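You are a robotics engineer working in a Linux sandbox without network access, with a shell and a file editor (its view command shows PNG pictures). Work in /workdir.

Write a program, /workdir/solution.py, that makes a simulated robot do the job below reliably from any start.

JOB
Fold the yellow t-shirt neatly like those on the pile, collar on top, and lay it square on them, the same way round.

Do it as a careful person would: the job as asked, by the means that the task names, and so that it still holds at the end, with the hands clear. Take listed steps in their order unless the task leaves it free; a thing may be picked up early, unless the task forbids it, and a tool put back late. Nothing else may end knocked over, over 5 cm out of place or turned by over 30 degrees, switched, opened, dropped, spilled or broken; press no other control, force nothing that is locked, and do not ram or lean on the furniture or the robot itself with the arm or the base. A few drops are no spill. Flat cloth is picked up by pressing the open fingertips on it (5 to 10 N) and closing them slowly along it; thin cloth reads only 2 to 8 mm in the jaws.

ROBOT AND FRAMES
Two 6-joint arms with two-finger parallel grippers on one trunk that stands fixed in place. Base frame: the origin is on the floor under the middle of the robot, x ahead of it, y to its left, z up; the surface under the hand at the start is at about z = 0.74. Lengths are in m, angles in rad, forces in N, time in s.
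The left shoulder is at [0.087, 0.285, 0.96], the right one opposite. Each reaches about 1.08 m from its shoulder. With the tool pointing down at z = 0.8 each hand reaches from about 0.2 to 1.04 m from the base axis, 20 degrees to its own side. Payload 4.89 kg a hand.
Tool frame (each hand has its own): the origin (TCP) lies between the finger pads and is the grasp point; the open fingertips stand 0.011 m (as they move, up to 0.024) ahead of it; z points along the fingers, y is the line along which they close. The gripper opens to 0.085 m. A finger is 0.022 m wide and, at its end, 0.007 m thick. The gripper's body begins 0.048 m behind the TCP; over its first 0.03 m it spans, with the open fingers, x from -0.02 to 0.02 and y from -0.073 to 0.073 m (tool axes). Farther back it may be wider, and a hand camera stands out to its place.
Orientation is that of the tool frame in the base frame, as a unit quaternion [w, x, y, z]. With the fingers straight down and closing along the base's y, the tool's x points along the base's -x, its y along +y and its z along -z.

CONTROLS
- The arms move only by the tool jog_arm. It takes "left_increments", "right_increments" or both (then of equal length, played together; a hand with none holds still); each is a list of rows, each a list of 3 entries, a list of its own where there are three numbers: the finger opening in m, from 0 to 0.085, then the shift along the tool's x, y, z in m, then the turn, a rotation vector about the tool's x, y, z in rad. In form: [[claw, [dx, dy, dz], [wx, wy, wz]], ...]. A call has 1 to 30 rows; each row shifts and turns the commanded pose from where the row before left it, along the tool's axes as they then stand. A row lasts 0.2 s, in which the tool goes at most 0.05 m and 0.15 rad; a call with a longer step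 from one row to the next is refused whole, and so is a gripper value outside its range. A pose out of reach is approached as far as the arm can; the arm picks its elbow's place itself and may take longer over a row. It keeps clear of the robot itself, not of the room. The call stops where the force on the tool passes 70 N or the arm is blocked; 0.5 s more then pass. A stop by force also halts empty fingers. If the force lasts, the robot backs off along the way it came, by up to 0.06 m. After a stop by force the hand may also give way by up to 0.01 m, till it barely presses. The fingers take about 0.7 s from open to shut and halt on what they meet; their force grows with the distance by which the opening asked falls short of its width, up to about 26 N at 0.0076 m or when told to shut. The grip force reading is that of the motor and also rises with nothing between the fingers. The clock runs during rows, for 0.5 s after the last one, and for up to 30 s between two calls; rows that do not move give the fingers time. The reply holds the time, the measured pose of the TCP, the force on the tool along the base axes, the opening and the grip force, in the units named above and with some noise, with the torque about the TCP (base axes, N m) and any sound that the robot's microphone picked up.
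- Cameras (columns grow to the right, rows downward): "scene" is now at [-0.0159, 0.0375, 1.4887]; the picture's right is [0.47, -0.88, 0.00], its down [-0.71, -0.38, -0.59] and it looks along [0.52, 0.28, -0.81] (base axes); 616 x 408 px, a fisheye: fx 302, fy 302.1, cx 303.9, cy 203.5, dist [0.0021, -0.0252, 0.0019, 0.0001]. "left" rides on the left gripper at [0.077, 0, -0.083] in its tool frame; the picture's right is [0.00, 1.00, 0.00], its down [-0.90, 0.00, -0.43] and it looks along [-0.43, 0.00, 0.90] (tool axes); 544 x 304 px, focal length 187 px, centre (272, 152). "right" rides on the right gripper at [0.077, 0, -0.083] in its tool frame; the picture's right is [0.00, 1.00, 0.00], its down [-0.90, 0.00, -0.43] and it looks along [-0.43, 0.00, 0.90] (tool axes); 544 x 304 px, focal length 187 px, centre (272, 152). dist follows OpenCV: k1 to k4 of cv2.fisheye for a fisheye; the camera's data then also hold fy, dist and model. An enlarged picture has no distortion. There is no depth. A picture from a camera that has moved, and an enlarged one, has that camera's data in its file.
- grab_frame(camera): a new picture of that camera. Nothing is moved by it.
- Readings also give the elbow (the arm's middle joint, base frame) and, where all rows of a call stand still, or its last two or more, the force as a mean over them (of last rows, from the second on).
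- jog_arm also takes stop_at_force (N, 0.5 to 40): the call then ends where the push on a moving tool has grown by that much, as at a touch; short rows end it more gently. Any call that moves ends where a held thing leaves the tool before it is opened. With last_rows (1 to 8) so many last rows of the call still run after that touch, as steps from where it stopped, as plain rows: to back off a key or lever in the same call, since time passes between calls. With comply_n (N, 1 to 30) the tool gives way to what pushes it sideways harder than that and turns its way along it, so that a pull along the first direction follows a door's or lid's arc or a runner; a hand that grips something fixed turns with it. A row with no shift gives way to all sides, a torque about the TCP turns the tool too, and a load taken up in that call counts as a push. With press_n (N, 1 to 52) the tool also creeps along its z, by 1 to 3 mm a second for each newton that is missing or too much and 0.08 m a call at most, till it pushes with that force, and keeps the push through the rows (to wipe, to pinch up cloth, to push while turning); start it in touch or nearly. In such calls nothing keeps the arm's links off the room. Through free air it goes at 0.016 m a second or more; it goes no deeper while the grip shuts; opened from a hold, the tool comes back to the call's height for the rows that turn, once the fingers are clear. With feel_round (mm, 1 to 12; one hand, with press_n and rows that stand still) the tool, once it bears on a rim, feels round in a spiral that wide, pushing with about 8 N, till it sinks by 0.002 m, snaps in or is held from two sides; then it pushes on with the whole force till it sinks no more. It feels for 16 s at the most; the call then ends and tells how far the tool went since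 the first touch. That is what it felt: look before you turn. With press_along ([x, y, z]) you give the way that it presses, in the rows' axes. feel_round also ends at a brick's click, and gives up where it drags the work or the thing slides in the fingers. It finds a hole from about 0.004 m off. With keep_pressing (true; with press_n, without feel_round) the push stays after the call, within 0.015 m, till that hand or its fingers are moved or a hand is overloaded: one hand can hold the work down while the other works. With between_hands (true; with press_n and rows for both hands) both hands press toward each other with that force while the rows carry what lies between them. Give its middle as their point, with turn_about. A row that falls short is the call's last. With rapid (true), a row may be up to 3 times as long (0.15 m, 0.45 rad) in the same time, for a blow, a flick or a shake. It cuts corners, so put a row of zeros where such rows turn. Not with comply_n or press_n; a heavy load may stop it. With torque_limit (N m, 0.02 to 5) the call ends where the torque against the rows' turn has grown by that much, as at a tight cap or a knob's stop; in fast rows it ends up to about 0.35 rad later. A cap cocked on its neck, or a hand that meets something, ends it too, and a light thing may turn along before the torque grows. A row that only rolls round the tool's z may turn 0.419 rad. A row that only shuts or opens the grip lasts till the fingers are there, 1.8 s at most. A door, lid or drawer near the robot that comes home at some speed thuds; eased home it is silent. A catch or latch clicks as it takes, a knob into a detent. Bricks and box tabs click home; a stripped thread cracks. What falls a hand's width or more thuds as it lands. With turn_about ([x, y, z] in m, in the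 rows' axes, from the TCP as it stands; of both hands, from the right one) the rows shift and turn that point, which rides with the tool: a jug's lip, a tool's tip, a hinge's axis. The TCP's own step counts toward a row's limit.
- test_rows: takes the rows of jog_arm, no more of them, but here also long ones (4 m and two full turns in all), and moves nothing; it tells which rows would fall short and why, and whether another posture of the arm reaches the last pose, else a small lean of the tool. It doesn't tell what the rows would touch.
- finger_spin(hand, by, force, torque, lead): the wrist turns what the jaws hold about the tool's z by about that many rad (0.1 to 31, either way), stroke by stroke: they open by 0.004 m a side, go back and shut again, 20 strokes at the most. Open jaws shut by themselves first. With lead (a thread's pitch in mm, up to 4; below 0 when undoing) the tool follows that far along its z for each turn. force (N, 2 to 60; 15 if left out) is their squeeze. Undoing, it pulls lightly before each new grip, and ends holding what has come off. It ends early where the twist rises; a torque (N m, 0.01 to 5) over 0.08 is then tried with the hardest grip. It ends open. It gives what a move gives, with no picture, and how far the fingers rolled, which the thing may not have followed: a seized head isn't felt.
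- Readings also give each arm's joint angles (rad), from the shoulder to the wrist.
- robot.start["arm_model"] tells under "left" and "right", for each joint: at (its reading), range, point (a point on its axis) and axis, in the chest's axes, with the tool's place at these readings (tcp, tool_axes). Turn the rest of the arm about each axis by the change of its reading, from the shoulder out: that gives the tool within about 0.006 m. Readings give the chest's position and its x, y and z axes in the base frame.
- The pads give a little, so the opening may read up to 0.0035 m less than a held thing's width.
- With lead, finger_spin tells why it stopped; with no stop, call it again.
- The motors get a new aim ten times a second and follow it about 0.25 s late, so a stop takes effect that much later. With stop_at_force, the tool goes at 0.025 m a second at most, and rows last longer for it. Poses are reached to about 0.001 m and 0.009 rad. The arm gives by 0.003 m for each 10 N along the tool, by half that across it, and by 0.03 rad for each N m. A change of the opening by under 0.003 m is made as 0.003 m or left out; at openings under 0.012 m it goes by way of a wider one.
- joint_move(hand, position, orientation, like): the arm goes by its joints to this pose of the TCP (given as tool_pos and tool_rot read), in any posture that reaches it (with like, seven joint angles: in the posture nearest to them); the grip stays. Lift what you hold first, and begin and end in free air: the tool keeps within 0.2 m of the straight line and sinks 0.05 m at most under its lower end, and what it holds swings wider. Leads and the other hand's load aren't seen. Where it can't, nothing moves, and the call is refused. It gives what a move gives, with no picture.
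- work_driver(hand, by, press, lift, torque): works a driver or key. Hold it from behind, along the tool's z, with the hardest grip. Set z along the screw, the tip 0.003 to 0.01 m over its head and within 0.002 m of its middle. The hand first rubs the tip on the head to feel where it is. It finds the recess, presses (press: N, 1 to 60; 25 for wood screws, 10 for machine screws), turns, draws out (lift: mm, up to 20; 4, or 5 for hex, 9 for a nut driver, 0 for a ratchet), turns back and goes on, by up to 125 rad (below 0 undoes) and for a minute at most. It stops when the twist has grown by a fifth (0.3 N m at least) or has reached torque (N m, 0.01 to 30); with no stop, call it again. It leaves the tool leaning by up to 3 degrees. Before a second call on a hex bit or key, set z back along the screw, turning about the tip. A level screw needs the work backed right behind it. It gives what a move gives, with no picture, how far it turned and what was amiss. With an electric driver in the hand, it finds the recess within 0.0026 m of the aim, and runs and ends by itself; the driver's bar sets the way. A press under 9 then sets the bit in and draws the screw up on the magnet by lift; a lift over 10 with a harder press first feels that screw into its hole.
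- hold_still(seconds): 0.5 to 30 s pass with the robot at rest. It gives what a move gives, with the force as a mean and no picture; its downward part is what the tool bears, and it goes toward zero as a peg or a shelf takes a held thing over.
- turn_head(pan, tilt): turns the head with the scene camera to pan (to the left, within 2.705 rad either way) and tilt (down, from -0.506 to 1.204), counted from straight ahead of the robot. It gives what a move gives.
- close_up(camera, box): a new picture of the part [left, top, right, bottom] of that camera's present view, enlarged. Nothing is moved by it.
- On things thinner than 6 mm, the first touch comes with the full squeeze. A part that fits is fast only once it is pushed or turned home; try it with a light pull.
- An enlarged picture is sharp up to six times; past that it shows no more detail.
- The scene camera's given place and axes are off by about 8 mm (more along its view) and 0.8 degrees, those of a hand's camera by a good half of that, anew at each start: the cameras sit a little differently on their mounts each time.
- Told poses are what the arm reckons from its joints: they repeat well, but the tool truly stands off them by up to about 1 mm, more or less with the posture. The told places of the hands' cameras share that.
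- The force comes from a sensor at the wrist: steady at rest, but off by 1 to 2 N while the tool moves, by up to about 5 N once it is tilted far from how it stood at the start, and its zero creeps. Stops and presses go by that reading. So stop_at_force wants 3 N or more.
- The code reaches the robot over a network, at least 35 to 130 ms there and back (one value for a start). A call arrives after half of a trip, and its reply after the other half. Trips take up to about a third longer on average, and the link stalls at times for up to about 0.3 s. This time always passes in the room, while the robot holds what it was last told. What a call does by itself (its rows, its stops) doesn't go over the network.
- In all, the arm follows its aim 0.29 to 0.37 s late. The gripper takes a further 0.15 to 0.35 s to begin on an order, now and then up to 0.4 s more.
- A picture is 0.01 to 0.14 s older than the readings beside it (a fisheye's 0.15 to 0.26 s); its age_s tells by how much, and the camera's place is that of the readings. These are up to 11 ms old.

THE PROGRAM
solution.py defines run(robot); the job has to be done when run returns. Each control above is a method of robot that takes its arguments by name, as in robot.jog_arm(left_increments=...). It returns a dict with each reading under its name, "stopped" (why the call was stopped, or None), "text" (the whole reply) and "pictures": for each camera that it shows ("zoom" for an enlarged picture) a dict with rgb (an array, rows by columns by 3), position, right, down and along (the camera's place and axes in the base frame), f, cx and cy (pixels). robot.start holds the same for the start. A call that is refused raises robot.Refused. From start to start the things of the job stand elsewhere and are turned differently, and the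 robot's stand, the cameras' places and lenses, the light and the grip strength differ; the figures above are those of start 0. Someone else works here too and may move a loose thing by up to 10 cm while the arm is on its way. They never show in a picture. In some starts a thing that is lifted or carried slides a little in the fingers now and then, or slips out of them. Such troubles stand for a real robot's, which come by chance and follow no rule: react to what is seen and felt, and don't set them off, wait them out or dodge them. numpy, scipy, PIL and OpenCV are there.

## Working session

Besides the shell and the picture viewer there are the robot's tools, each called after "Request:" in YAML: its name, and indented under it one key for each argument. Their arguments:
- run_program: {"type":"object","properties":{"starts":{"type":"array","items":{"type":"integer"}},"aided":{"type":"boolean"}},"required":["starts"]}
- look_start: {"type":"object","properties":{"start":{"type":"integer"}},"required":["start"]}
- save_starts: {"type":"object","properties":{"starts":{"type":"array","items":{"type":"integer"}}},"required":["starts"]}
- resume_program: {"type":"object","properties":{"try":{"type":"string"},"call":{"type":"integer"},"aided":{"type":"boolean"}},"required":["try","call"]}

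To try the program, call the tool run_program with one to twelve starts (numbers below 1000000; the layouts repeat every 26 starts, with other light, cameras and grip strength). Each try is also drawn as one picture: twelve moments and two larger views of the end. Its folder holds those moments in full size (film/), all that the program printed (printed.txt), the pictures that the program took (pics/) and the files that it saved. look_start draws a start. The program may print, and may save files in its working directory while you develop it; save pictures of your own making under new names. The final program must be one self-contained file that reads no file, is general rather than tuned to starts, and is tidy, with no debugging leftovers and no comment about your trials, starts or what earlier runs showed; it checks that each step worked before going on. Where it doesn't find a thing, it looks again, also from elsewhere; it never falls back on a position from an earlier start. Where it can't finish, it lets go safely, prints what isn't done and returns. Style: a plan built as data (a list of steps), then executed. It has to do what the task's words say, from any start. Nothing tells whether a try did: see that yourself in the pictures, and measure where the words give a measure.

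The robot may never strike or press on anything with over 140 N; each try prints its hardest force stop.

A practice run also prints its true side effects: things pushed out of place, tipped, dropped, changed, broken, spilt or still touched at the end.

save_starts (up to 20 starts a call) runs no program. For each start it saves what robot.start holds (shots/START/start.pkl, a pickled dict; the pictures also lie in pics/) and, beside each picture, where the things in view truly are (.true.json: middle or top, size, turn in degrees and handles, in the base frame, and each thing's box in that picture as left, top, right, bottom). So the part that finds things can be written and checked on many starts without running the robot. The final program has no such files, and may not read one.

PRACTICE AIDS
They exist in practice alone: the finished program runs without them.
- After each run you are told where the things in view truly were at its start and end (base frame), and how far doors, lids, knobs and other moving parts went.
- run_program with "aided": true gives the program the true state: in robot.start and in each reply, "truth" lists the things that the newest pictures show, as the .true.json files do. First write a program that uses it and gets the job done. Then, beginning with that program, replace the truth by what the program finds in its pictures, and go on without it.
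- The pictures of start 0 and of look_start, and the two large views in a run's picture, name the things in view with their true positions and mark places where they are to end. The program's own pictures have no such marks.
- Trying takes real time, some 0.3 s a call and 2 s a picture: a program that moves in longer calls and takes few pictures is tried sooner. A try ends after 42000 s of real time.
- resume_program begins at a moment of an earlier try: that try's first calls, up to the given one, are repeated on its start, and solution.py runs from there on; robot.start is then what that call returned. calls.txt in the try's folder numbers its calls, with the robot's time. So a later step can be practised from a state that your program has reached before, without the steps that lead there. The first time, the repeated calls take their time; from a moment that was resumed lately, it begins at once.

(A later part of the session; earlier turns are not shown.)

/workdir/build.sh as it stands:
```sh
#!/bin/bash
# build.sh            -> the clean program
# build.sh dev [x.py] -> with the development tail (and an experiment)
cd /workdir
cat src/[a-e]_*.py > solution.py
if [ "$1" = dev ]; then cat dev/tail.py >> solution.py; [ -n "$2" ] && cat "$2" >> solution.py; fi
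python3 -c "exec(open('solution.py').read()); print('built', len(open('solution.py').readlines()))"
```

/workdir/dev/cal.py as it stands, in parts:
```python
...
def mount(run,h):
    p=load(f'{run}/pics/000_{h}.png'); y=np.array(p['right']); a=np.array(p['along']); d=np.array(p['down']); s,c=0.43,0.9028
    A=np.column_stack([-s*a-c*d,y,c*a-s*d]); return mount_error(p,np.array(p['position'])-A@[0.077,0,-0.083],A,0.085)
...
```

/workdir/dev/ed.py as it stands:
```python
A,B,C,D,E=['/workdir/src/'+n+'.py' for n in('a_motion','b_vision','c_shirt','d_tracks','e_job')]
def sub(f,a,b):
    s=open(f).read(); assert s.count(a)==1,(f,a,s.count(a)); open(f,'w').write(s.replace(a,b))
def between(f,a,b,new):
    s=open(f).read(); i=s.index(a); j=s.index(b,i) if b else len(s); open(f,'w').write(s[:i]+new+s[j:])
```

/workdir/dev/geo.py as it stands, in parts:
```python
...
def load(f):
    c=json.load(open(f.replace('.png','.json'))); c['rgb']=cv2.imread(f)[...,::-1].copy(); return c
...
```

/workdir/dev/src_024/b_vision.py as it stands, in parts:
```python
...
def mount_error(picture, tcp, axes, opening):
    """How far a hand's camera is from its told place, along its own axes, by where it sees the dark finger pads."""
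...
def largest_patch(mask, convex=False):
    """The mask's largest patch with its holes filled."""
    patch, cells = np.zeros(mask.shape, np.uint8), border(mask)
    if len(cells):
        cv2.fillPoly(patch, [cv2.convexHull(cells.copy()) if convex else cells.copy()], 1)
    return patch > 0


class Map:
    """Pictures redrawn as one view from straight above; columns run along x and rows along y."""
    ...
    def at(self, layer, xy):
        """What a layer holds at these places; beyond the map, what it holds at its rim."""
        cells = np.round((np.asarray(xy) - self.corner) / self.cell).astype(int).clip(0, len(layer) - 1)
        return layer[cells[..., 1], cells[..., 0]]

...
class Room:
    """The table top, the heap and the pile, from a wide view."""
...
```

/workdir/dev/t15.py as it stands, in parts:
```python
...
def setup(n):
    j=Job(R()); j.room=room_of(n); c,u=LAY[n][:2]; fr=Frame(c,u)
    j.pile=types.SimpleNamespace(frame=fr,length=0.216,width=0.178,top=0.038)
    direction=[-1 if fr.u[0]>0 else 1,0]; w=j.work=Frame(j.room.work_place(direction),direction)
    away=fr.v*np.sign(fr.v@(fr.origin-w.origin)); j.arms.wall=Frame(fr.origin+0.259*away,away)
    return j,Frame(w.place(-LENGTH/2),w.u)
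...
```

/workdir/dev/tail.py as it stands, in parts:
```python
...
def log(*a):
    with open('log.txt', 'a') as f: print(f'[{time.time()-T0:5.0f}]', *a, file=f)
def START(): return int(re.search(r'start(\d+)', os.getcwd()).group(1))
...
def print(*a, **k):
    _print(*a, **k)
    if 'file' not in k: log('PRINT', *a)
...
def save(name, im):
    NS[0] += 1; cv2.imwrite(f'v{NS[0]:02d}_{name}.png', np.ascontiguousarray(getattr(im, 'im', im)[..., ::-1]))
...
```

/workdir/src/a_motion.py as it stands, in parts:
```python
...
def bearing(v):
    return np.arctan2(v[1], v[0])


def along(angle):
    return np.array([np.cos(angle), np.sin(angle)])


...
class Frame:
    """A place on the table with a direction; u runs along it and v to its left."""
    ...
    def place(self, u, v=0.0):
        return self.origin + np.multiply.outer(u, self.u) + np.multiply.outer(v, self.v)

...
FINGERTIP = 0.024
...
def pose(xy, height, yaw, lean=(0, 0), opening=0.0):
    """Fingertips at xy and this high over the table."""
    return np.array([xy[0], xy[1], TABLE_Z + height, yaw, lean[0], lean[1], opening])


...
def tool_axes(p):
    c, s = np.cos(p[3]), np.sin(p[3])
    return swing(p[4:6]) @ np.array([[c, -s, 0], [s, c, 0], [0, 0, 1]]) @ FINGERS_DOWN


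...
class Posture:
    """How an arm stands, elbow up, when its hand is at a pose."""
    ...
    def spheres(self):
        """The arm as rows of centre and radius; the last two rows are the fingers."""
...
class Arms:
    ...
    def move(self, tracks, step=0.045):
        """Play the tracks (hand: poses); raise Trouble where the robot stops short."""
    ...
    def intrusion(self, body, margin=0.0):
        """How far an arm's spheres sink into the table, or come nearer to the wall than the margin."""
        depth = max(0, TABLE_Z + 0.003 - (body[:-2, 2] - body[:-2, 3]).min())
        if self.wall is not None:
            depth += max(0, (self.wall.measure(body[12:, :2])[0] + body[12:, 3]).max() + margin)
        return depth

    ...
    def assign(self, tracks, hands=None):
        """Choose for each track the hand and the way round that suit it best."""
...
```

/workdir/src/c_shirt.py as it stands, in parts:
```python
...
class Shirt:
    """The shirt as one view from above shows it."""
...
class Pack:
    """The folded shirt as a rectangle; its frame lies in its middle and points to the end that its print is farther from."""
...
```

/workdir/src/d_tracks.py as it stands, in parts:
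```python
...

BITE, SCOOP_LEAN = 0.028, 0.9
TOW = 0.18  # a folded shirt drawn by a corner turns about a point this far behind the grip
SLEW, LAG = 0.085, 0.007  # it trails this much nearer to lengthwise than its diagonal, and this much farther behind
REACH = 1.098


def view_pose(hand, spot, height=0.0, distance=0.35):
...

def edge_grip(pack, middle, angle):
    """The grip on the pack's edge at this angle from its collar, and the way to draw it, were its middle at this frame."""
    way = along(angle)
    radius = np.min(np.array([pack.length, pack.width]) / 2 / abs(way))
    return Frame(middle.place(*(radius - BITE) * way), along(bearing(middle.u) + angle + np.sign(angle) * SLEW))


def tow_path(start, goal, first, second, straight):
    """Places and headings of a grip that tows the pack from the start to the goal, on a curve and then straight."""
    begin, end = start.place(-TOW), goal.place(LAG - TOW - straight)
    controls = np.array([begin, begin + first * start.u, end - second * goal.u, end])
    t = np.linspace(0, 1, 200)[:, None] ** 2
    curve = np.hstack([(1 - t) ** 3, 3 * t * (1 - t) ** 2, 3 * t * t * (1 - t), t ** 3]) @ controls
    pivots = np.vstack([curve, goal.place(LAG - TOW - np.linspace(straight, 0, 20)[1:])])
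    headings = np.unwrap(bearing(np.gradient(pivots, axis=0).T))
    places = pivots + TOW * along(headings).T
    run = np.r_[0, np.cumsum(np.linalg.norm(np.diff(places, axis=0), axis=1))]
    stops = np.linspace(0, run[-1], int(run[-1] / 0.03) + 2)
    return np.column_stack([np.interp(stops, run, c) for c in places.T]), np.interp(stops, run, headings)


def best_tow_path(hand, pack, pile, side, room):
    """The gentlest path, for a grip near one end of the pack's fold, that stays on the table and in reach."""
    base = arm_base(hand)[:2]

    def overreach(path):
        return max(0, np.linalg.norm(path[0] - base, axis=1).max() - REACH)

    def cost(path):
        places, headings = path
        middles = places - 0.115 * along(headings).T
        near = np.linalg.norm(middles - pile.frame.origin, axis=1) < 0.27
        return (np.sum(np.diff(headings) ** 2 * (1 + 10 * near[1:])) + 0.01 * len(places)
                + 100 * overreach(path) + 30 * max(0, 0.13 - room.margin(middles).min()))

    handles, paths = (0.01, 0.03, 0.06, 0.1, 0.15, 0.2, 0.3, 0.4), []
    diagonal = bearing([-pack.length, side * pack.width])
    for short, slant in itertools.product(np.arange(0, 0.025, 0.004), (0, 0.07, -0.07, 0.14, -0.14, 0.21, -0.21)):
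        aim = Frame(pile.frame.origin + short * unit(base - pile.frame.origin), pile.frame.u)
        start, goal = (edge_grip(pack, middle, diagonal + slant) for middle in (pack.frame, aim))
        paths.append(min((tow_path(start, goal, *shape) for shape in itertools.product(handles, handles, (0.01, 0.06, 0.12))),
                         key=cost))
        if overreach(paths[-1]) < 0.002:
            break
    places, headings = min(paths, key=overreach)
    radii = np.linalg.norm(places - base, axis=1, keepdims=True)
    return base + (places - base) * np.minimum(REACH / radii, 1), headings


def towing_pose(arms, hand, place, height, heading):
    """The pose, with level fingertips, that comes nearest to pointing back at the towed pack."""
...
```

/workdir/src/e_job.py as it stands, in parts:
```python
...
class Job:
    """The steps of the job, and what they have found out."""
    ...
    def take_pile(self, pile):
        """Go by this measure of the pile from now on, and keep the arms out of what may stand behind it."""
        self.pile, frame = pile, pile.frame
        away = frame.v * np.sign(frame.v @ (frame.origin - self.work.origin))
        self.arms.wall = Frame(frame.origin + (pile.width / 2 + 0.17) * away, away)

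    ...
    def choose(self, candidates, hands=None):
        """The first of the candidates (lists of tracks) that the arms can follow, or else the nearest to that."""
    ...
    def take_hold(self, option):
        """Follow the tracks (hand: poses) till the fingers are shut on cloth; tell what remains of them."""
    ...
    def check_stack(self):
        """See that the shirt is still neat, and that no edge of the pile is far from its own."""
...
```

View /workdir/dev/v.png

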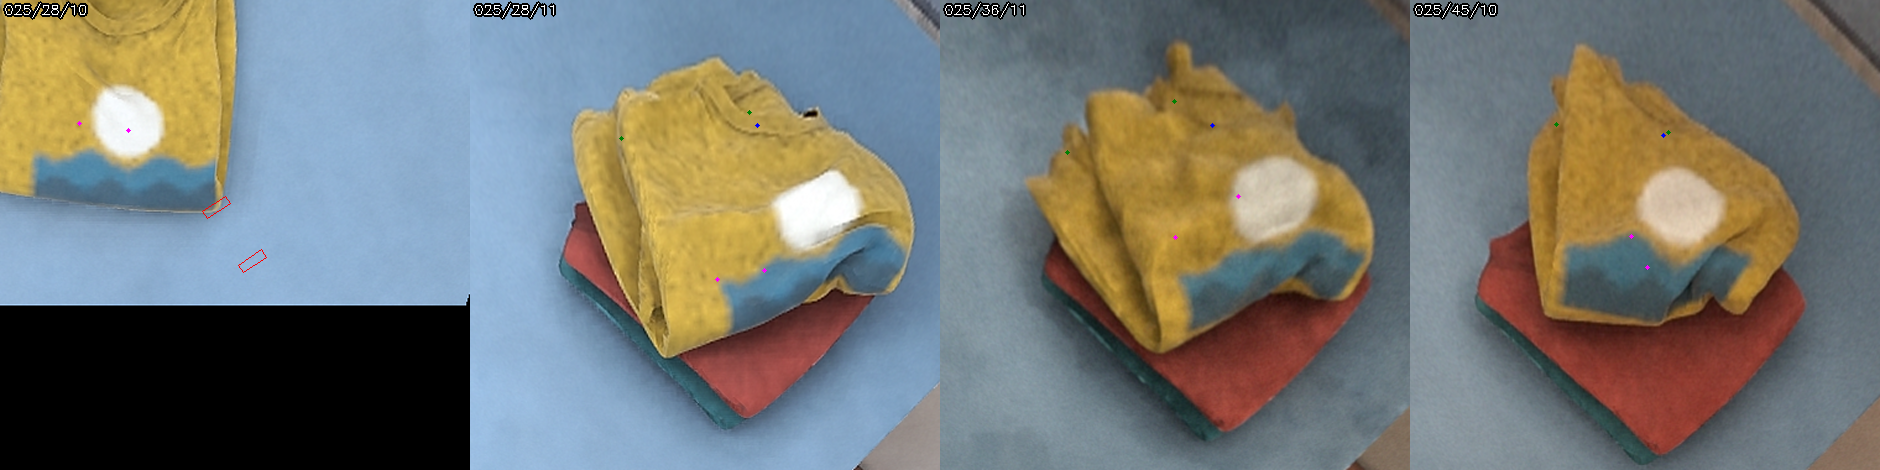

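View /workdir/runs/025_start28/film.png

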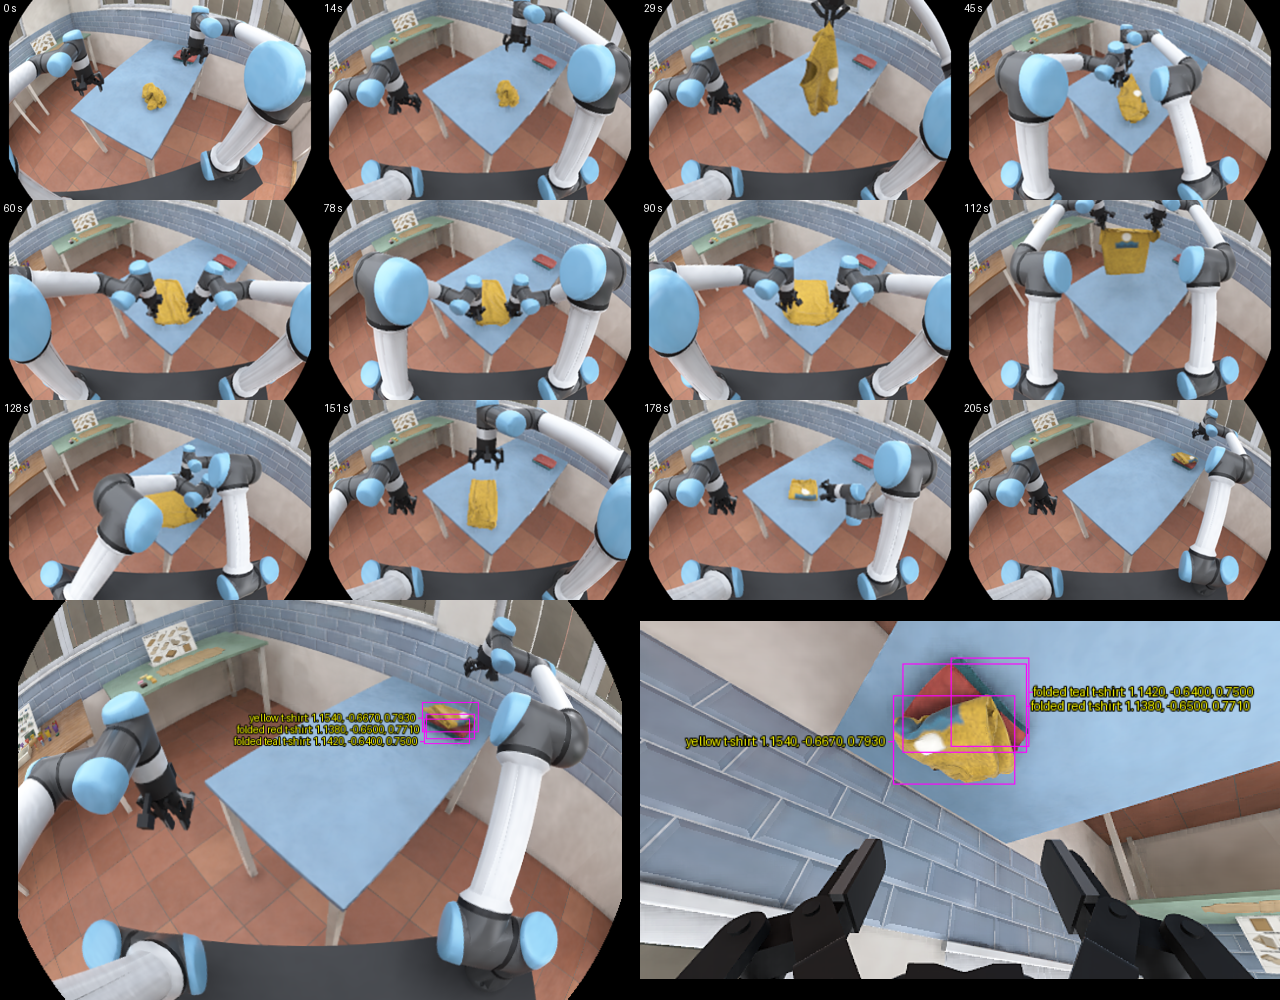

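```bash
cd /workdir; cp -r src dev/src_025; cat > /tmp/ed1.py <<'EOF'
exec(open('/workdir/dev/ed.py').read())
between(D,'def towing_pose(',None,'''def towing_pose(arms, hand, place, height, heading, wanted):
    """The pose, with level fingertips, that comes nearest to pointing back at the towed pack, but for the wanted swerve."""
    choices = sorted(itertools.product(np.arange(-2.1, 2.11, 0.1), np.arange(-0.3, 1.21, 0.05)),
                     key=lambda choice: 1.5 * abs(choice[0] - wanted) + abs(choice[1] - SCOOP_LEAN))
    best, least = None, np.inf
    for swerve, tilt in choices:
        p = scoop_pose(place, height, heading + swerve, tilt)
        posture = Posture(hand, p)
        fault = max(0, posture.strain - 0.003)
        if fault < least - 0.001:
            fault += arms.intrusion(posture.spheres(), 0.02)
            if fault < least - 0.001:
                best, least = p, fault
        if least <= 0.001:
            break
    return best


def scoop_pose(place, height, backward, tilt=SCOOP_LEAN, opening=0.0):
    """One finger over the other, the hand standing off from its fingertips toward the bearing backward."""
    return pose(place, height, backward - np.pi / 2, -tilt * along(backward), opening)


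def tow_onto_pile(arms, hand, places, headings, pile):
    """Slide one finger under the pack's corner, turn as the hand must stand at the end, close, and draw it onto the pile."""
    to_go = np.linalg.norm(places - places[-1], axis=1)
    heights = np.interp(to_go, [0, 0.06, 0.34, 0.42], [pile.top + 0.02, pile.top + 0.042, pile.top + 0.042, 0.03])
    swerve = towing_pose(arms, hand, places[-1], heights[-1], headings[-1], 0)[3] + np.pi / 2 - headings[-1]
    entry, opening = headings[0] + np.clip(swerve, -0.7, 0.7), 0.045
    low = (opening / 2 + 0.007) * np.sin(SCOOP_LEAN)
    track = [scoop_pose(places[0] + off * along(entry), height, entry, opening=opening)
             for off, height in ((0.05, 0.12), (0.05, low), (0.025, low), (0, low))]
    track += [scoop_pose(places[0], low, headings[0] + swerve, opening=jaws) for jaws in (opening, 0)]
    track += [towing_pose(arms, hand, *point, swerve) for point in zip(places[1:], heights[1:], headings[1:])]
    last, back = track[-1], 0.045 * along(headings[-1] + np.clip(swerve, -1.1, 1.1))
    return [track + [last + [*shift, rise, 0, 0, 0, 0.03] for shift, rise in (([0, 0], 0.004), (back, 0.006), (back, 0.1))]]
''')
EOF
python3 /tmp/ed1.py
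cat > dev/e7.py <<'EOF'
import types
def restore(job, run, pattern):
    """take over what an earlier try knew at one of its looks"""
    D = pickle.load(open(sorted(glob.glob(f'/workdir/runs/{run}_start{START()}/look*{pattern}.pkl'))[-1], 'rb'))
    f = sorted(glob.glob(f'/workdir/runs/{run}_start{START()}/pics/*scene*.png'))[1]
    p = {k: np.array(v) if isinstance(v, list) else v for k, v in json.load(open(f[:-4] + '.json')).items()}; p['rgb'] = cv2.imread(f)[..., ::-1].copy()
    job.room = Room([p]); job.work = Frame(*D['work']); o, u, L, W, top = D['pile']
    job.take_pile(types.SimpleNamespace(frame=Frame(o, u), length=L, width=W, top=top))
    v = Map(D['pictures'], D['middle'], 0.48, D['args'][1]); job.shirt = Shirt(v, largest_patch(v.yellow & job.room.map.at(job.room.table, v.xy)))
    if D['frame']: job.frame, job.length = Frame(*D['frame']), D['length']
def main(robot):
    job = Job(robot); restore(job, '025', 'check_pack'); job.pack = Pack(job.shirt)
    hand = 'left' if job.pile.frame.origin[1] > 0 else 'right'
    p = job.arms.at[hand]; pic = robot.grab_frame(camera=hand)['pictures'][hand]; ax = tool_axes(p)
    e = mount_error(pic, p[:3] - FINGERTIP * ax[:, 2], ax, job.arms.width[hand])
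    if e is not None: job.mount[hand] = e
    path = best_tow_path(hand, job.pack, job.pile, np.sign(job.arms.wall.u @ job.pile.frame.v), job.room)
    rest = job.take_hold(job.choose([tow_onto_pile(job.arms, hand, *path, job.pile)], [hand]))[hand]
    n = len(rest) - 3
    for a, b in ((0, 1), (1, n // 2), (n // 2, n - 8), (n - 8, n), (n, n + 3)):
        job.arms.move({hand: rest[a:b]}); log('AT', rest[b - 1]); save('tow', robot.grab_frame(camera=hand)['pictures'][hand]['rgb'])
    NOW[0] = 'check_stack'
    try: job.check_stack()
    except Trouble as t: print(t)
EOF
cat dev/lib.py; sed -n '30,50p' dev/t13.py; ./build.sh dev dev/e7.py; cat > dev/t17.py <<'EOF'
exec(open('/workdir/dev/t15.py').read().split("if __name__")[0])
for n in map(int,sys.argv[1:]):
    j,tg=setup(n); fr=j.pile.frame; pk=types.SimpleNamespace(frame=Frame(tg.place(0.105),-tg.u),length=0.21,width=0.183); hand='left' if fr.origin[1]>0 else 'right'
    P,H=best_tow_path(hand,pk,j.pile,np.sign(j.arms.wall.u@fr.v),j.room); tr=tow_onto_pile(j.arms,hand,P,H,j.pile); o,f=j.arms.assign(tr,[hand])
    sw=np.array([p[3]+np.pi/2 for p in tr[0][5:-3]])-H
    print(n,'fault',round(f,4),'end',P[-1],'head',np.degrees(H[[0,len(H)//2,-1]]).round(),'swerve',np.degrees(sw[::3]).round().astype(int),round(np.degrees(sw[-1])))
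EOF
python3 dev/t17.py 0 1 2 3 4 5 6 7 8 9 10 11 12 14 16 19 21 25; grep -n -E "^(78|79|80) " runs/025_start28/calls.txt | cut -c1-120
```

```text
"""offline helpers: src/ plus loading and drawing"""
import sys,glob,json,os
sys.path.insert(0,'/workdir/dev')
for _f in sorted(glob.glob('/workdir/src/[a-y]_*.py')): exec(compile(open(_f).read(),_f,'exec'))
from geo import load
np.set_printoptions(precision=3,suppress=True,linewidth=170)
class Draw:
    def __init__(s,view,size=500,rgb=None):
        s.v=view; s.n=size; a=(view.rgb if rgb is None else rgb).clip(0,255).astype(np.uint8)
        s.k=size/len(a); s.im=np.ascontiguousarray(cv2.resize(a.transpose(1,0,2)[::-1,::-1],(size,size),interpolation=cv2.INTER_CUBIC))
    def px(s,p):
        q=((np.asarray(p)[...,:2]-s.v.corner)/s.v.cell+0.5)*s.k
        return np.round(np.stack([s.n-q[...,1],s.n-q[...,0]],-1)-0.5).astype(np.int32)
    def dot(s,p,c=(255,0,0),r=3,t=None):
        cv2.circle(s.im,tuple(map(int,s.px(p))),r,c,-1)
        if t is not None: cv2.putText(s.im,str(t),tuple(map(int,s.px(p)+4)),0,0.45,c,1)
        return s
    def line(s,ps,c=(255,0,0),closed=False): cv2.polylines(s.im,[s.px(np.array(ps))],closed,c,1); return s
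    def mask(s,m,c=(255,0,0)):
        for k in cv2.findContours(m.astype(np.uint8),cv2.RETR_LIST,cv2.CHAIN_APPROX_NONE)[0]: s.line(s.v.corner+s.v.cell*k[:,0],c,True)
        return s
    def text(s,t,row=1):
        for c,w in(((0,0,0),3),((255,255,255),1)): cv2.putText(s.im,str(t),(4,16*row+14),0,0.45,c,w)
        return s
    def grid(s,step=0.1):
        for k in range(-15,20):
            c,r=s.px([k*step,k*step])
            if 0<=r<s.n: s.im[r,::5]=0; cv2.putText(s.im,f'{k*step:.2f}',(0,int(r)-2),0,0.33,(0,0,0),1)
            if 0<=c<s.n: s.im[::5,c]=0; cv2.putText(s.im,f'{k*step:.2f}',(int(c)+2,s.n-3),0,0.33,(0,0,0),1)
        return s
def sheet(ims,cols,name='/workdir/dev/v.png'):
    ims=[getattr(i,'im',i) for i in ims]; ims+= [np.zeros_like(ims[0])]*(-len(ims)%cols)
    cv2.imwrite(name,np.vstack([np.hstack(ims[i:i+cols]) for i in range(0,len(ims),cols)])[...,::-1])
    t=time.time(); P,H=best_tow_path(hand,pk,j.pile,side,j.room); a=Frame(P[0],along(H[0])); mid=P[-1]-np.linalg.norm(a.origin-pk.frame.origin)*along(H[-1]); tr=tow_onto_pile(j.arms,hand,P,H,j.pile)
    o,f=j.arms.assign(tr,[hand]); e=o[hand][-4]
    out+=['tow',round(f*1000),'short',round(1000*np.linalg.norm(mid-c)),'angle',round(wrap(H[-1]-bearing(u)),2),'tilt',round(np.linalg.norm(e[4:6]),2),'swerve',round(wrap(tr[0][-4][3]+np.pi/2-H[-1]),2),round(time.time()-t,1)]
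    d=Draw(Map(j.room.map.pictures,[0.8,0.3*np.sign(c[1])],0.7,0,0.005),310).text(n,0).line(P).line(P-TOW*along(H).T,(0,0,0))
    for k in range(0,len(P),6):
        m=Frame(P[k]-(np.linalg.norm(a.origin-pk.frame.origin))*along(H[k]),along(H[k]-bearing(a.u)+bearing(pk.frame.u))); d.line(m.place(np.array([1,1,-1,-1])*.109,np.array([1,-1,-1,1])*.09),(255,255,0),True)
    return f'{n} {w.origin} '+' '.join(map(str,out)),d.im
with Pool(2) as p: O=p.map(one,[int(a) for a in sys.argv[1:]] or range(26))
print('\n'.join(o[0] for o in O)); sheet([o[1] for o in O],6)
built 1374
0 fault 0.0 end [ 0.607 -0.594] head [-144.  -94. -143.] swerve [ -6  -6  -6 -17  -6  -6  -6  -6  -6  -6] -6
1 fault 0.0 end [ 0.357 -0.744] head [-144. -103. -143.] swerve [-6 -6 -6 -6 -6 -6 -6 -6 -6 -6 -6] -6
2 fault 0.0099 end [ 1.107 -0.75 ] head [-140.  -45.  -94.] swerve [-103 -103 -103 -103 -103 -103 -103 -109 -115 -109 -103 -103] -103
3 fault 0.0 end [ 0.457 -0.744] head [-144.  -93. -143.] swerve [-6 -6 -6 -6 -6 -6 -6 -6 -6 -6 -6] -6
4 fault 0.0 end [ 0.407 -0.843] head [-144.  -96. -143.] swerve [-6 -6 -6 -6 -6 -6 -6 -6 -6 -6 -6 -6] -6
5 fault 0.0 end [ 0.507 -0.793] head [-144.  -93. -143.] swerve [-6 -6 -6 -6 -6 -6 -6 -6 -6 -6 -6 -6] -6
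6 fault 0.0 end [ 0.407 -0.744] head [-144.  -96. -143.] swerve [-6 -6 -6 -6 -6 -6 -6 -6 -6 -6 -6] -6
7 fault 0.0 end [ 0.607 -0.394] head [-144. -104. -143.] swerve [-34 -34 -34 -34 -34 -34 -52 -46] -34
8 fault 0.0099 end [ 1.143 -0.6  ] head [-132.  -54.  -86.] swerve [-103 -103 -103 -103 -103 -103 -103 -103 -103 -103 -103] -103
9 fault 0.0 end [ 0.557 -0.794] head [-144.  -92. -143.] swerve [-6 -6 -6 -6 -6 -6 -6 -6 -6 -6 -6 -6] -6
10 fault 0.0088 end [ 1.127 -0.677] head [-136.  -51.  -90.] swerve [-103 -103 -103 -103 -103 -103 -103 -103 -103 -103 -103] -103
11 fault 0.0 end [ 0.407 -0.844] head [-144.  -96. -143.] swerve [-6 -6 -6 -6 -6 -6 -6 -6 -6 -6 -6 -6] -6
12 fault 0.0 end [ 0.607 -0.993] head [-144.  -94. -143.] swerve [ -6  -6  -6 -11 -11 -17 -17 -17 -11  -6  -6  -6] -6
14 fault 0.0 end [0.893 0.794] head [36. 71. 37.] swerve [0 0 0 0 0 0 0 0 0 0 0] 0
16 fault 0.0 end [0.893 0.694] head [36. 68. 37.] swerve [0 0 0 0 0 0 0 0 0 0] 0
19 fault 0.009 end [ 1.148 -0.53 ] head [-132.  -51.  -86.] swerve [ -97  -97  -97  -97  -97 -103 -103 -103  -97  -97  -97] -97
21 fault 0.0 end [0.793 0.794] head [36. 79. 37.] swerve [0 0 0 0 0 0 0 0 0 0 0 0] 0
25 fault 0.0 end [0.843 0.744] head [36. 73. 37.] swerve [0 0 0 0 0 0 0 0 0 0 0] 0
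78:78 170.0 s jog_arm
79:79 170.1 s close_up
80:80 177.6 s jog_arm
```

Request:
resume_program:
  try: "025_start28"
  call: 79
  aided: true

```text
start 28: the program ran to its end; ended at 202 s after 16 calls; force stops 0; side effects: none; picture: runs/026_start28/film.png
truly, at the start (base frame, m): yellow t-shirt middle [0.696, -0.197, 0.774], its own corners (two of the hem, then the upper outer ends) [[0.702, -0.233, 0.741], [0.667, -0.185, 0.741], [0.606, -0.153, 0.741], [0.763, -0.201, 0.741]], the middle of its top edge [0.675, -0.175, 0.803], 17% lying open
truly, at the end (base frame, m): yellow t-shirt middle [1.103, -0.645, 0.79], its own corners (two of the hem, then the upper outer ends) [[1.139, -0.518, 0.781], [1.196, -0.585, 0.798], [1.098, -0.678, 0.79], [1.071, -0.646, 0.787]], the middle of its top edge [1.179, -0.586, 0.792], 28% lying open; folded red t-shirt middle [1.137, -0.667, 0.771], turned -42.0 degrees; folded teal t-shirt middle [1.142, -0.642, 0.75], turned -47.0 degrees
Offset [-0.007  0.032 -0.037  0.207  0.194  0.856  0.041]
the shirt is off the pile's edges
```

```bash
cd /workdir; cut -c1-250 runs/026_start28/log.txt | sed 's/l:\[[^]]*\] F\[[^]]*\] w[0-9.]* //'; python3 - <<'E'
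import cv2,glob,numpy as np
fs=sorted(glob.glob('/workdir/runs/026_start28/v*.png')); ims=[cv2.imread(f) for f in fs]; ims=[cv2.resize(i,(620,347)) if i.shape[0]!=i.shape[1] else np.pad(cv2.resize(i[130:-130,130:-130],(347,347)),((0,0),(0,273),(0,0))) for i in ims]
cv2.imwrite('/workdir/dev/v.png',np.vstack([np.hstack(ims[:3]),np.hstack(ims[3:6])]))
E
```

```text
[ 1123] PACK {'frame': (array([ 0.76 , -0.034]), array([ 0.996, -0.085])), 'length': 0.203, 'width': 0.194, 'sticking_out': 0.003, 'fill': 0.939}
[ 1127] PERFORM {'right': array([ 0.622, -0.099,  0.763,  1.464,  0.895, -0.096,  0.045])}
[ 1137]   #2 t=177.0 r:[ 0.603 -0.096  0.876] F[-0.4, -1.2, 3.0] w0.0449 
[ 1205]   #4 t=183.0 r:[ 0.666 -0.086  0.777] F[-0.5, 0.4, 2.9] w0.0066 
[ 1225]   #5 t=184.2 r:[ 0.68  -0.112  0.785] F[-0.7, 0.3, 3.3] w0.0066 
[ 1225] AT [ 0.69  -0.127  0.77   0.528  0.453 -0.778  0.   ]
[ 1312]   #7 t=190.2 r:[ 1.066 -0.264  0.785] F[-1.3, -0.8, 0.9] w0.0062 
[ 1312] AT [ 1.082 -0.254  0.77   2.12   0.767  0.47   0.   ]
[ 1357]   #9 t=193.7 r:[ 1.13  -0.533  0.833] F[-0.2, -0.9, 1.9] w0.0062 
[ 1357] AT [ 1.152 -0.534  0.82   1.556  1.09  -0.02   0.   ]
[ 1396]   #11 t=196.2 r:[ 1.083 -0.755  0.808] F[-0.9, 0.0, 3.0] w0.0062 
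[ 1396] AT [ 1.104 -0.76   0.798  1.285  1.036 -0.306  0.   ]
[ 1419]   #13 t=198.2 r:[ 1.044 -0.772  0.911] F[-0.3, -1.1, 2.4] w0.0304 
[ 1419] AT [ 1.063 -0.778  0.898  1.285  0.96  -0.281  0.03 ]
[ 1425]   #15 t=201.5 r:[ 0.964 -0.614  1.106] F[0.2, -0.9, 1.1] w0.085 
[ 1427] LOOK 6 call 16 area 0.032 {'name': 'yellow t-shirt', 'centre': [1.103, -0.645, 0.79], 'corners': [[0.983, -0.647, 0.77], [1.111, -0.778, 0.785], [1.25, -0.633, 0.794], [1.129, -0.504, 0.762]], 'top_z': 0.817, 'own_corners': [[1.139, -0.518, 0
[ 1427] PACK {'frame': (array([ 1.112, -0.635]), array([0.697, 0.717])), 'length': 0.207, 'width': 0.194, 'sticking_out': 0.002, 'fill': 0.935}
[ 1427] PRINT Offset [-0.007  0.032 -0.037  0.207  0.194  0.856  0.041]
[ 1427] PRINT the shirt is off the pile's edges
```

View /workdir/dev/v.png

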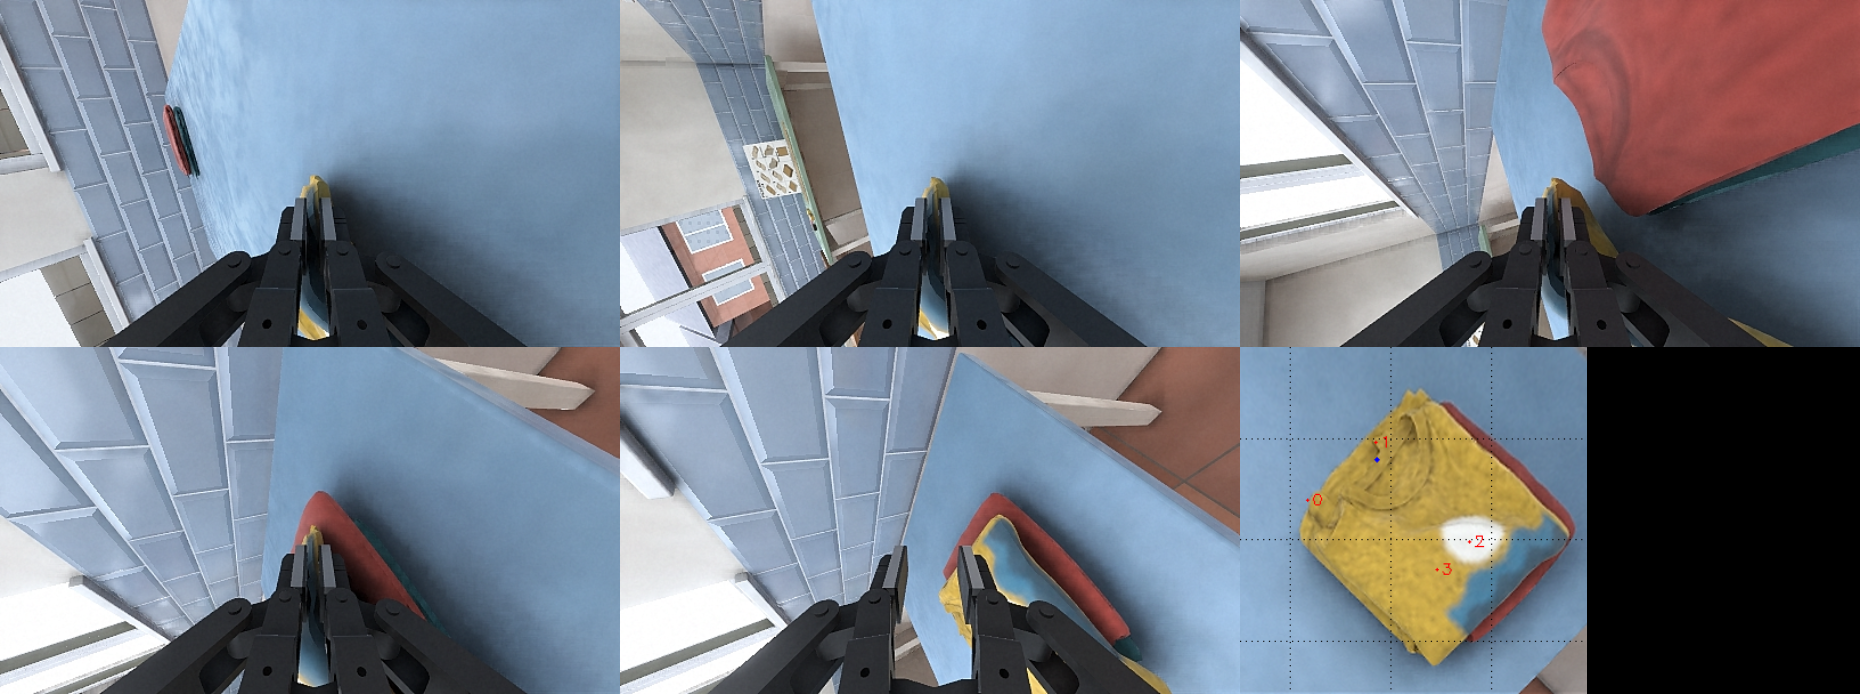

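```bash
cd /workdir; cat > /tmp/ed2.py <<'EOF'
exec(open('/workdir/dev/ed.py').read())
between(D,'def edge_grip(','def tow_path(','''def corner_grip(pack, middle, side, inset):
    """The grip on the pack's fold so far from one end of it, and the way to draw it, were its middle at this frame."""
    way = bearing(middle.u) + side * (bearing([-pack.length, pack.width]) + SLEW)
    return Frame(middle.place(BITE - pack.length / 2, side * (pack.width / 2 - inset)), along(way))


''')
between(D,"    handles, paths = (","    radii = ",'''    for inset in np.arange(0.018, 0.055, 0.003):
        start, goal = (corner_grip(pack, middle, side, inset) for middle in (pack.frame, pile.frame))
        if np.linalg.norm(goal.origin - base) < REACH - 0.01:
            break
    handles = (0.01, 0.03, 0.06, 0.1, 0.15, 0.2, 0.3, 0.4)
    places, headings = min((tow_path(start, goal, *shape) for shape in itertools.product(handles, handles, (0.01, 0.06, 0.12))),
                           key=cost)
''')
sub(D,'BITE, SCOOP_LEAN = 0.028, 0.9','BITE, SCOOP_LEAN = 0.021, 0.9')
sub(D,"for jaws in (opening, 0)]\n    track += [towing_pose(arms, hand, *point, swerve) for point in zip(places[1:], heights[1:], headings[1:])]",
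 "for jaws in (opening, 0)]\n    track += [towing_pose(arms, hand, *point, TWIST * swerve) for point in zip(places[1:], heights[1:], headings[1:])]")
sub(D,"headings[0] + swerve, opening=jaws)","headings[0] + TWIST * swerve, opening=jaws)")
sub(D,"REACH = 1.098\n","REACH = 1.098\nTWIST = 0.75\n")
sub(D,"[pile.top + 0.02, pile.top + 0.042, pile.top + 0.042, 0.03]","[pile.top + 0.024, pile.top + 0.05, pile.top + 0.05, 0.03]")
sub('dev/e7.py',"log('AT', rest[b - 1]); save('tow', robot.grab_frame(camera=hand)['pictures'][hand]['rgb'])","save('tow', robot.grab_frame(camera=hand)['pictures'][hand]['rgb']); log('AT', rest[b - 1], [t['centre'] for k, t in robot.truth.items() if 'red' in k], robot.tee and robot.tee['corners'])")
sub('dev/e7.py',"((0, 1), (1, n // 2), (n // 2, n - 8), (n - 8, n), (n, n + 3))","((0, n - 8), (n - 8, n - 5), (n - 5, n - 2), (n - 2, n), (n, n + 3))")
EOF
python3 /tmp/ed2.py; ./build.sh dev dev/e7.py; python3 dev/t17.py 0 2 7 8 10 19 14; cat > dev/tw.py <<'E'
import cv2,glob,sys,numpy as np,re
r=sorted(glob.glob('/workdir/runs/*'))[-1] if len(sys.argv)<2 else sys.argv[1]
print(re.sub(r'l:\[[^]]*\] F\[[^]]*\] w[0-9.]* ','','\n'.join(l[:330] for l in open(r+'/log.txt').read().split('\n'))))
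fs=sorted(glob.glob(r+'/v*.png')); ims=[cv2.imread(f) for f in fs]; ims=[cv2.resize(i,(500,280)) if i.shape[0]!=i.shape[1] else np.pad(cv2.resize(i[130:-130,130:-130],(280,280)),((0,0),(0,220),(0,0))) for i in ims]
cv2.imwrite('/workdir/dev/v.png',np.vstack([np.hstack(ims[:3]),np.hstack(ims[3:6])]))
E
```

```text
built 1371
0 fault 0.0 end [ 0.607 -0.594] head [-144.  -94. -143.] swerve [ -4  -6  -6 -17  -6  -6  -6  -6  -6  -6] -6
2 fault 0.0098 end [ 1.106 -0.743] head [-144.  -44.  -98.] swerve [ -73  -74  -74  -74  -74  -80  -97 -120 -115 -109 -103  -97  -97] -97
7 fault 0.0 end [ 0.607 -0.394] head [-144. -104. -143.] swerve [-26 -29 -29 -29 -29 -29 -52 -46] -34
8 fault 0.0113 end [ 1.127 -0.623] head [-144.  -48.  -98.] swerve [ -60  -63  -63  -63  -69  -86 -109 -115 -109 -103  -97  -92] -80
10 fault 0.0145 end [ 1.114 -0.682] head [-144.  -45.  -98.] swerve [ -64  -63  -63  -63  -74  -92 -115 -115 -109 -103  -97  -97  -86] -86
19 fault 0.0149 end [ 1.132 -0.556] head [-144.  -47.  -98.] swerve [ -52  -52  -52  -52  -74  -97 -109 -115 -109 -103  -97  -92] -69
14 fault 0.0 end [0.893 0.794] head [36. 71. 37.] swerve [0 0 0 0 0 0 0 0 0 0 0] 0
```

Request:
resume_program:
  try: "025_start28"
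  call: 79
  aided: true

```text
start 28: the program ran to its end; ended at 201 s after 17 calls; force stops 0; side effects: none; picture: runs/027_start28/film.png
truly, at the start (base frame, m): yellow t-shirt middle [0.696, -0.197, 0.774], its own corners (two of the hem, then the upper outer ends) [[0.702, -0.233, 0.741], [0.667, -0.185, 0.741], [0.606, -0.153, 0.741], [0.763, -0.201, 0.741]], the middle of its top edge [0.675, -0.175, 0.803], 17% lying open
truly, at the end (base frame, m): yellow t-shirt middle [1.141, -0.662, 0.795], its own corners (two of the hem, then the upper outer ends) [[1.192, -0.539, 0.789], [1.241, -0.614, 0.799], [1.128, -0.692, 0.792], [1.113, -0.661, 0.788]], the middle of its top edge [1.225, -0.615, 0.794], 28% lying open; folded red t-shirt middle [1.138, -0.65, 0.771], turned -44.0 degrees; folded teal t-shirt middle [1.142, -0.64, 0.75], turned -46.0 degrees
the shirt is no longer neat
```

```bash
cd /workdir; python3 dev/tw.py
```

```text
[    1] PACK {'frame': (array([ 0.76 , -0.034]), array([ 0.996, -0.085])), 'length': 0.203, 'width': 0.194, 'sticking_out': 0.003, 'fill': 0.939}
[    3] PERFORM {'right': array([ 0.626, -0.064,  0.763,  1.464,  0.895, -0.096,  0.045])}
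[   10]   #2 t=175.5 r:[ 0.607 -0.062  0.875] F[-0.6, -1.0, 3.0] w0.0449 
[   50]   #4 t=180.4 r:[ 0.662 -0.056  0.778] F[-0.5, -0.6, 2.9] w0.0066 
[  150]   #5 t=187.2 r:[ 1.087 -0.287  0.781] F[-0.9, -0.8, 1.0] w0.0062 
[  203]   #6 t=190.9 r:[ 1.131 -0.517  0.835] F[-0.8, -0.9, 2.4] w0.0062 
[  206] AT [ 1.154 -0.516  0.828  1.544  1.089 -0.032  0.   ] [[1.138, -0.65, 0.771]] [[1.062, -0.495, 0.761], [1.174, -0.568, 0.806], [1.29, -0.424, 0.742], [1.133, -0.311, 0.753]]
[  232]   #8 t=192.4 r:[ 1.122 -0.601  0.839] F[-1.4, -0.9, 2.0] w0.0062 
[  234] AT [ 1.143 -0.603  0.828  1.498  1.087 -0.083  0.   ] [[1.138, -0.65, 0.771]] [[1.055, -0.561, 0.764], [1.165, -0.651, 0.808], [1.295, -0.521, 0.742], [1.154, -0.39, 0.751]]
[  261]   #10 t=193.8 r:[ 1.104 -0.684  0.838] F[-0.6, -0.3, 2.8] w0.0062 
[  263] AT [ 1.125 -0.689  0.827  1.357  1.065 -0.232  0.   ] [[1.138, -0.65, 0.771]] [[1.141, -0.739, 0.816], [1.285, -0.606, 0.768], [1.165, -0.468, 0.749], [1.034, -0.61, 0.795]]
[  294]   #12 t=195.5 r:[ 1.088 -0.738  0.813] F[-0.7, 0.0, 3.4] w0.0062 
[  296] AT [ 1.109 -0.744  0.802  1.285  1.046 -0.307  0.   ] [[1.138, -0.65, 0.771]] [[1.124, -0.793, 0.794], [1.285, -0.655, 0.783], [1.17, -0.512, 0.791], [1.023, -0.652, 0.8]]
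[  315]   #14 t=197.6 r:[ 1.048 -0.756  0.913] F[-0.5, -0.6, 2.8] w0.0304 
[  316] AT [ 1.068 -0.762  0.902  1.285  1.008 -0.296  0.03 ] [[1.138, -0.65, 0.771]] [[1.126, -0.795, 0.799], [1.285, -0.655, 0.782], [1.17, -0.512, 0.791], [1.022, -0.65, 0.799]]
[  321]   #16 t=200.8 r:[ 0.965 -0.614  1.107] F[0.2, -0.3, 1.3] w0.0846 
[  322] LOOK 6 call 17 area 0.032 {'name': 'yellow t-shirt', 'centre': [1.141, -0.662, 0.795], 'corners': [[1.126, -0.795, 0.799], [1.285, -0.655, 0.782], [1.17, -0.512, 0.791], [1.022, -0.65, 0.799]], 'top_z': 0.824, 'own_corners': [[1.192, -0.539, 0.789], [1.241, -0.614, 0.799], [1.128, -0.692, 0.792], [1.113, -0.661, 0.788]],
[  322] PACK {'frame': (array([ 1.153, -0.65 ]), array([0.743, 0.669])), 'length': 0.198, 'width': 0.196, 'sticking_out': 0.008, 'fill': 0.894}
[  322] PRINT the shirt is no longer neat
```

View /workdir/dev/v.png

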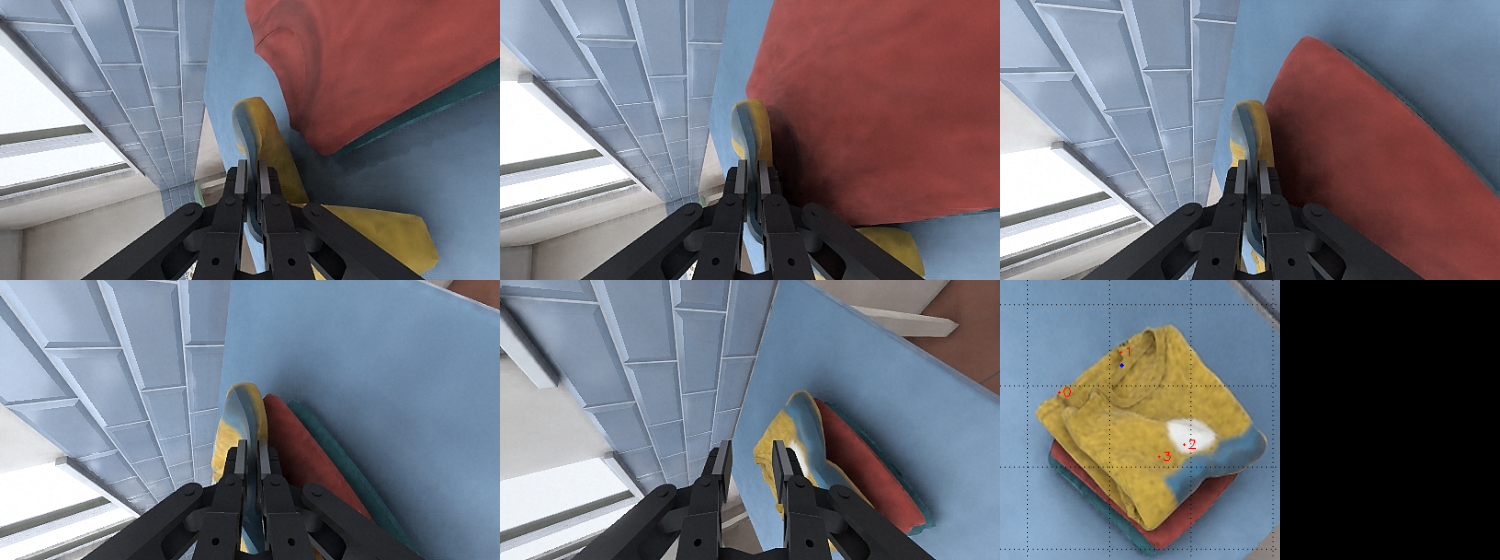

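```bash
cd /workdir; cat > /tmp/ed3.py <<'EOF'
exec(open('/workdir/dev/ed.py').read())
between(D,"    swerve = towing_pose(","    entry, opening",'''    points = list(zip(places, heights, headings))
    swerve = 0.92 * np.median([towing_pose(arms, hand, *point, 0)[3] + np.pi / 2 - point[2] for point in points[-8:]])
''')
sub(D,"*point, TWIST * swerve) for point in zip(places[1:], heights[1:], headings[1:])]","*point, swerve) for point in points[1:]]")
sub(D,"headings[0] + TWIST * swerve, opening=jaws)","headings[0] + swerve, opening=jaws)")
sub(D,"TWIST = 0.75\n","")
EOF
python3 /tmp/ed3.py; ./build.sh dev dev/e7.py; python3 dev/t17.py 0 2 7 8 10 19
```

```text
built 1371
0 fault 0.0 end [ 0.607 -0.594] head [-144.  -94. -143.] swerve [ -5  -6  -6 -17  -6  -6  -6  -6  -6  -6] -6
2 fault 0.0098 end [ 1.106 -0.743] head [-144.  -44.  -98.] swerve [ -90  -92  -92  -92  -92  -92  -97 -120 -115 -109 -103  -97  -97] -97
7 fault 0.009 end [ 0.607 -0.394] head [-144. -104. -143.] swerve [0 0 0 0 0 0 0 0] -34
8 fault 0.0113 end [ 1.127 -0.623] head [-144.  -48.  -98.] swerve [ -90  -92  -92  -92  -92  -92 -109 -115 -109 -103  -97  -92] -92
10 fault 0.0145 end [ 1.114 -0.682] head [-144.  -45.  -98.] swerve [ -90  -92  -92  -92  -92  -92 -115 -115 -109 -103  -97  -97  -92] -92
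19 fault 0.0149 end [ 1.132 -0.556] head [-144.  -47.  -98.] swerve [ -87  -86  -86  -86  -86  -97 -109 -115 -109 -103  -97  -92] -86
```

Request:
resume_program:
  try: "025_start28"
  call: 79
  aided: true

```text
start 28: the program ran to its end; ended at 203 s after 17 calls; force stops 0; side effects: none; picture: runs/028_start28/film.png
truly, at the start (base frame, m): yellow t-shirt middle [0.696, -0.197, 0.774], its own corners (two of the hem, then the upper outer ends) [[0.702, -0.233, 0.741], [0.667, -0.185, 0.741], [0.606, -0.153, 0.741], [0.763, -0.201, 0.741]], the middle of its top edge [0.675, -0.175, 0.803], 17% lying open
truly, at the end (base frame, m): yellow t-shirt middle [1.131, -0.655, 0.795], its own corners (two of the hem, then the upper outer ends) [[1.159, -0.525, 0.791], [1.222, -0.59, 0.798], [1.122, -0.686, 0.789], [1.105, -0.661, 0.79]], the middle of its top edge [1.203, -0.591, 0.792], 28% lying open; folded red t-shirt middle [1.138, -0.65, 0.771], turned -44.0 degrees; folded teal t-shirt middle [1.142, -0.64, 0.75], turned -46.0 degrees
the shirt is no longer neat
```

```bash
cd /workdir; python3 dev/tw.py | grep -v '#'
```

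```text
[    0] PACK {'frame': (array([ 0.76 , -0.034]), array([ 0.996, -0.085])), 'length': 0.203, 'width': 0.194, 'sticking_out': 0.003, 'fill': 0.939}
[    4] PERFORM {'right': array([ 0.626, -0.064,  0.763,  1.464,  0.895, -0.096,  0.045])}
[  215] AT [ 1.154 -0.516  0.828  1.544  1.089 -0.032  0.   ] [[1.138, -0.65, 0.771]] [[1.059, -0.51, 0.77], [1.182, -0.558, 0.804], [1.265, -0.385, 0.745], [1.093, -0.316, 0.751]]
[  243] AT [ 1.143 -0.603  0.828  1.498  1.087 -0.083  0.   ] [[1.138, -0.65, 0.771]] [[1.048, -0.579, 0.773], [1.175, -0.644, 0.808], [1.275, -0.479, 0.744], [1.113, -0.393, 0.75]]
[  266] AT [ 1.125 -0.689  0.827  1.357  1.065 -0.232  0.   ] [[1.138, -0.65, 0.771]] [[1.024, -0.627, 0.796], [1.15, -0.733, 0.806], [1.269, -0.577, 0.775], [1.132, -0.465, 0.743]]
[  293] AT [ 1.109 -0.744  0.802  1.285  1.046 -0.307  0.   ] [[1.138, -0.65, 0.771]] [[1.013, -0.668, 0.797], [1.136, -0.786, 0.797], [1.275, -0.637, 0.792], [1.133, -0.504, 0.785]]
[  313] AT [ 1.068 -0.762  0.902  1.285  1.008 -0.296  0.03 ] [[1.138, -0.65, 0.771]] [[1.012, -0.667, 0.797], [1.139, -0.787, 0.792], [1.275, -0.637, 0.792], [1.133, -0.503, 0.785]]
[  320] LOOK 6 call 17 area 0.032 {'name': 'yellow t-shirt', 'centre': [1.131, -0.655, 0.795], 'corners': [[1.012, -0.667, 0.797], [1.139, -0.787, 0.792], [1.275, -0.637, 0.792], [1.133, -0.503, 0.785]], 'top_z': 0.827, 'own_corners': [[1.159, -0.525, 0.791], [1.222, -0.59, 0.798], [1.122, -0.686, 0.789], [1.105, -0.661, 0.79]],
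[  320] PACK {'frame': (array([ 1.141, -0.642]), array([0.612, 0.791])), 'length': 0.198, 'width': 0.191, 'sticking_out': 0.006, 'fill': 0.912}
[  320] PRINT the shirt is no longer neat
```

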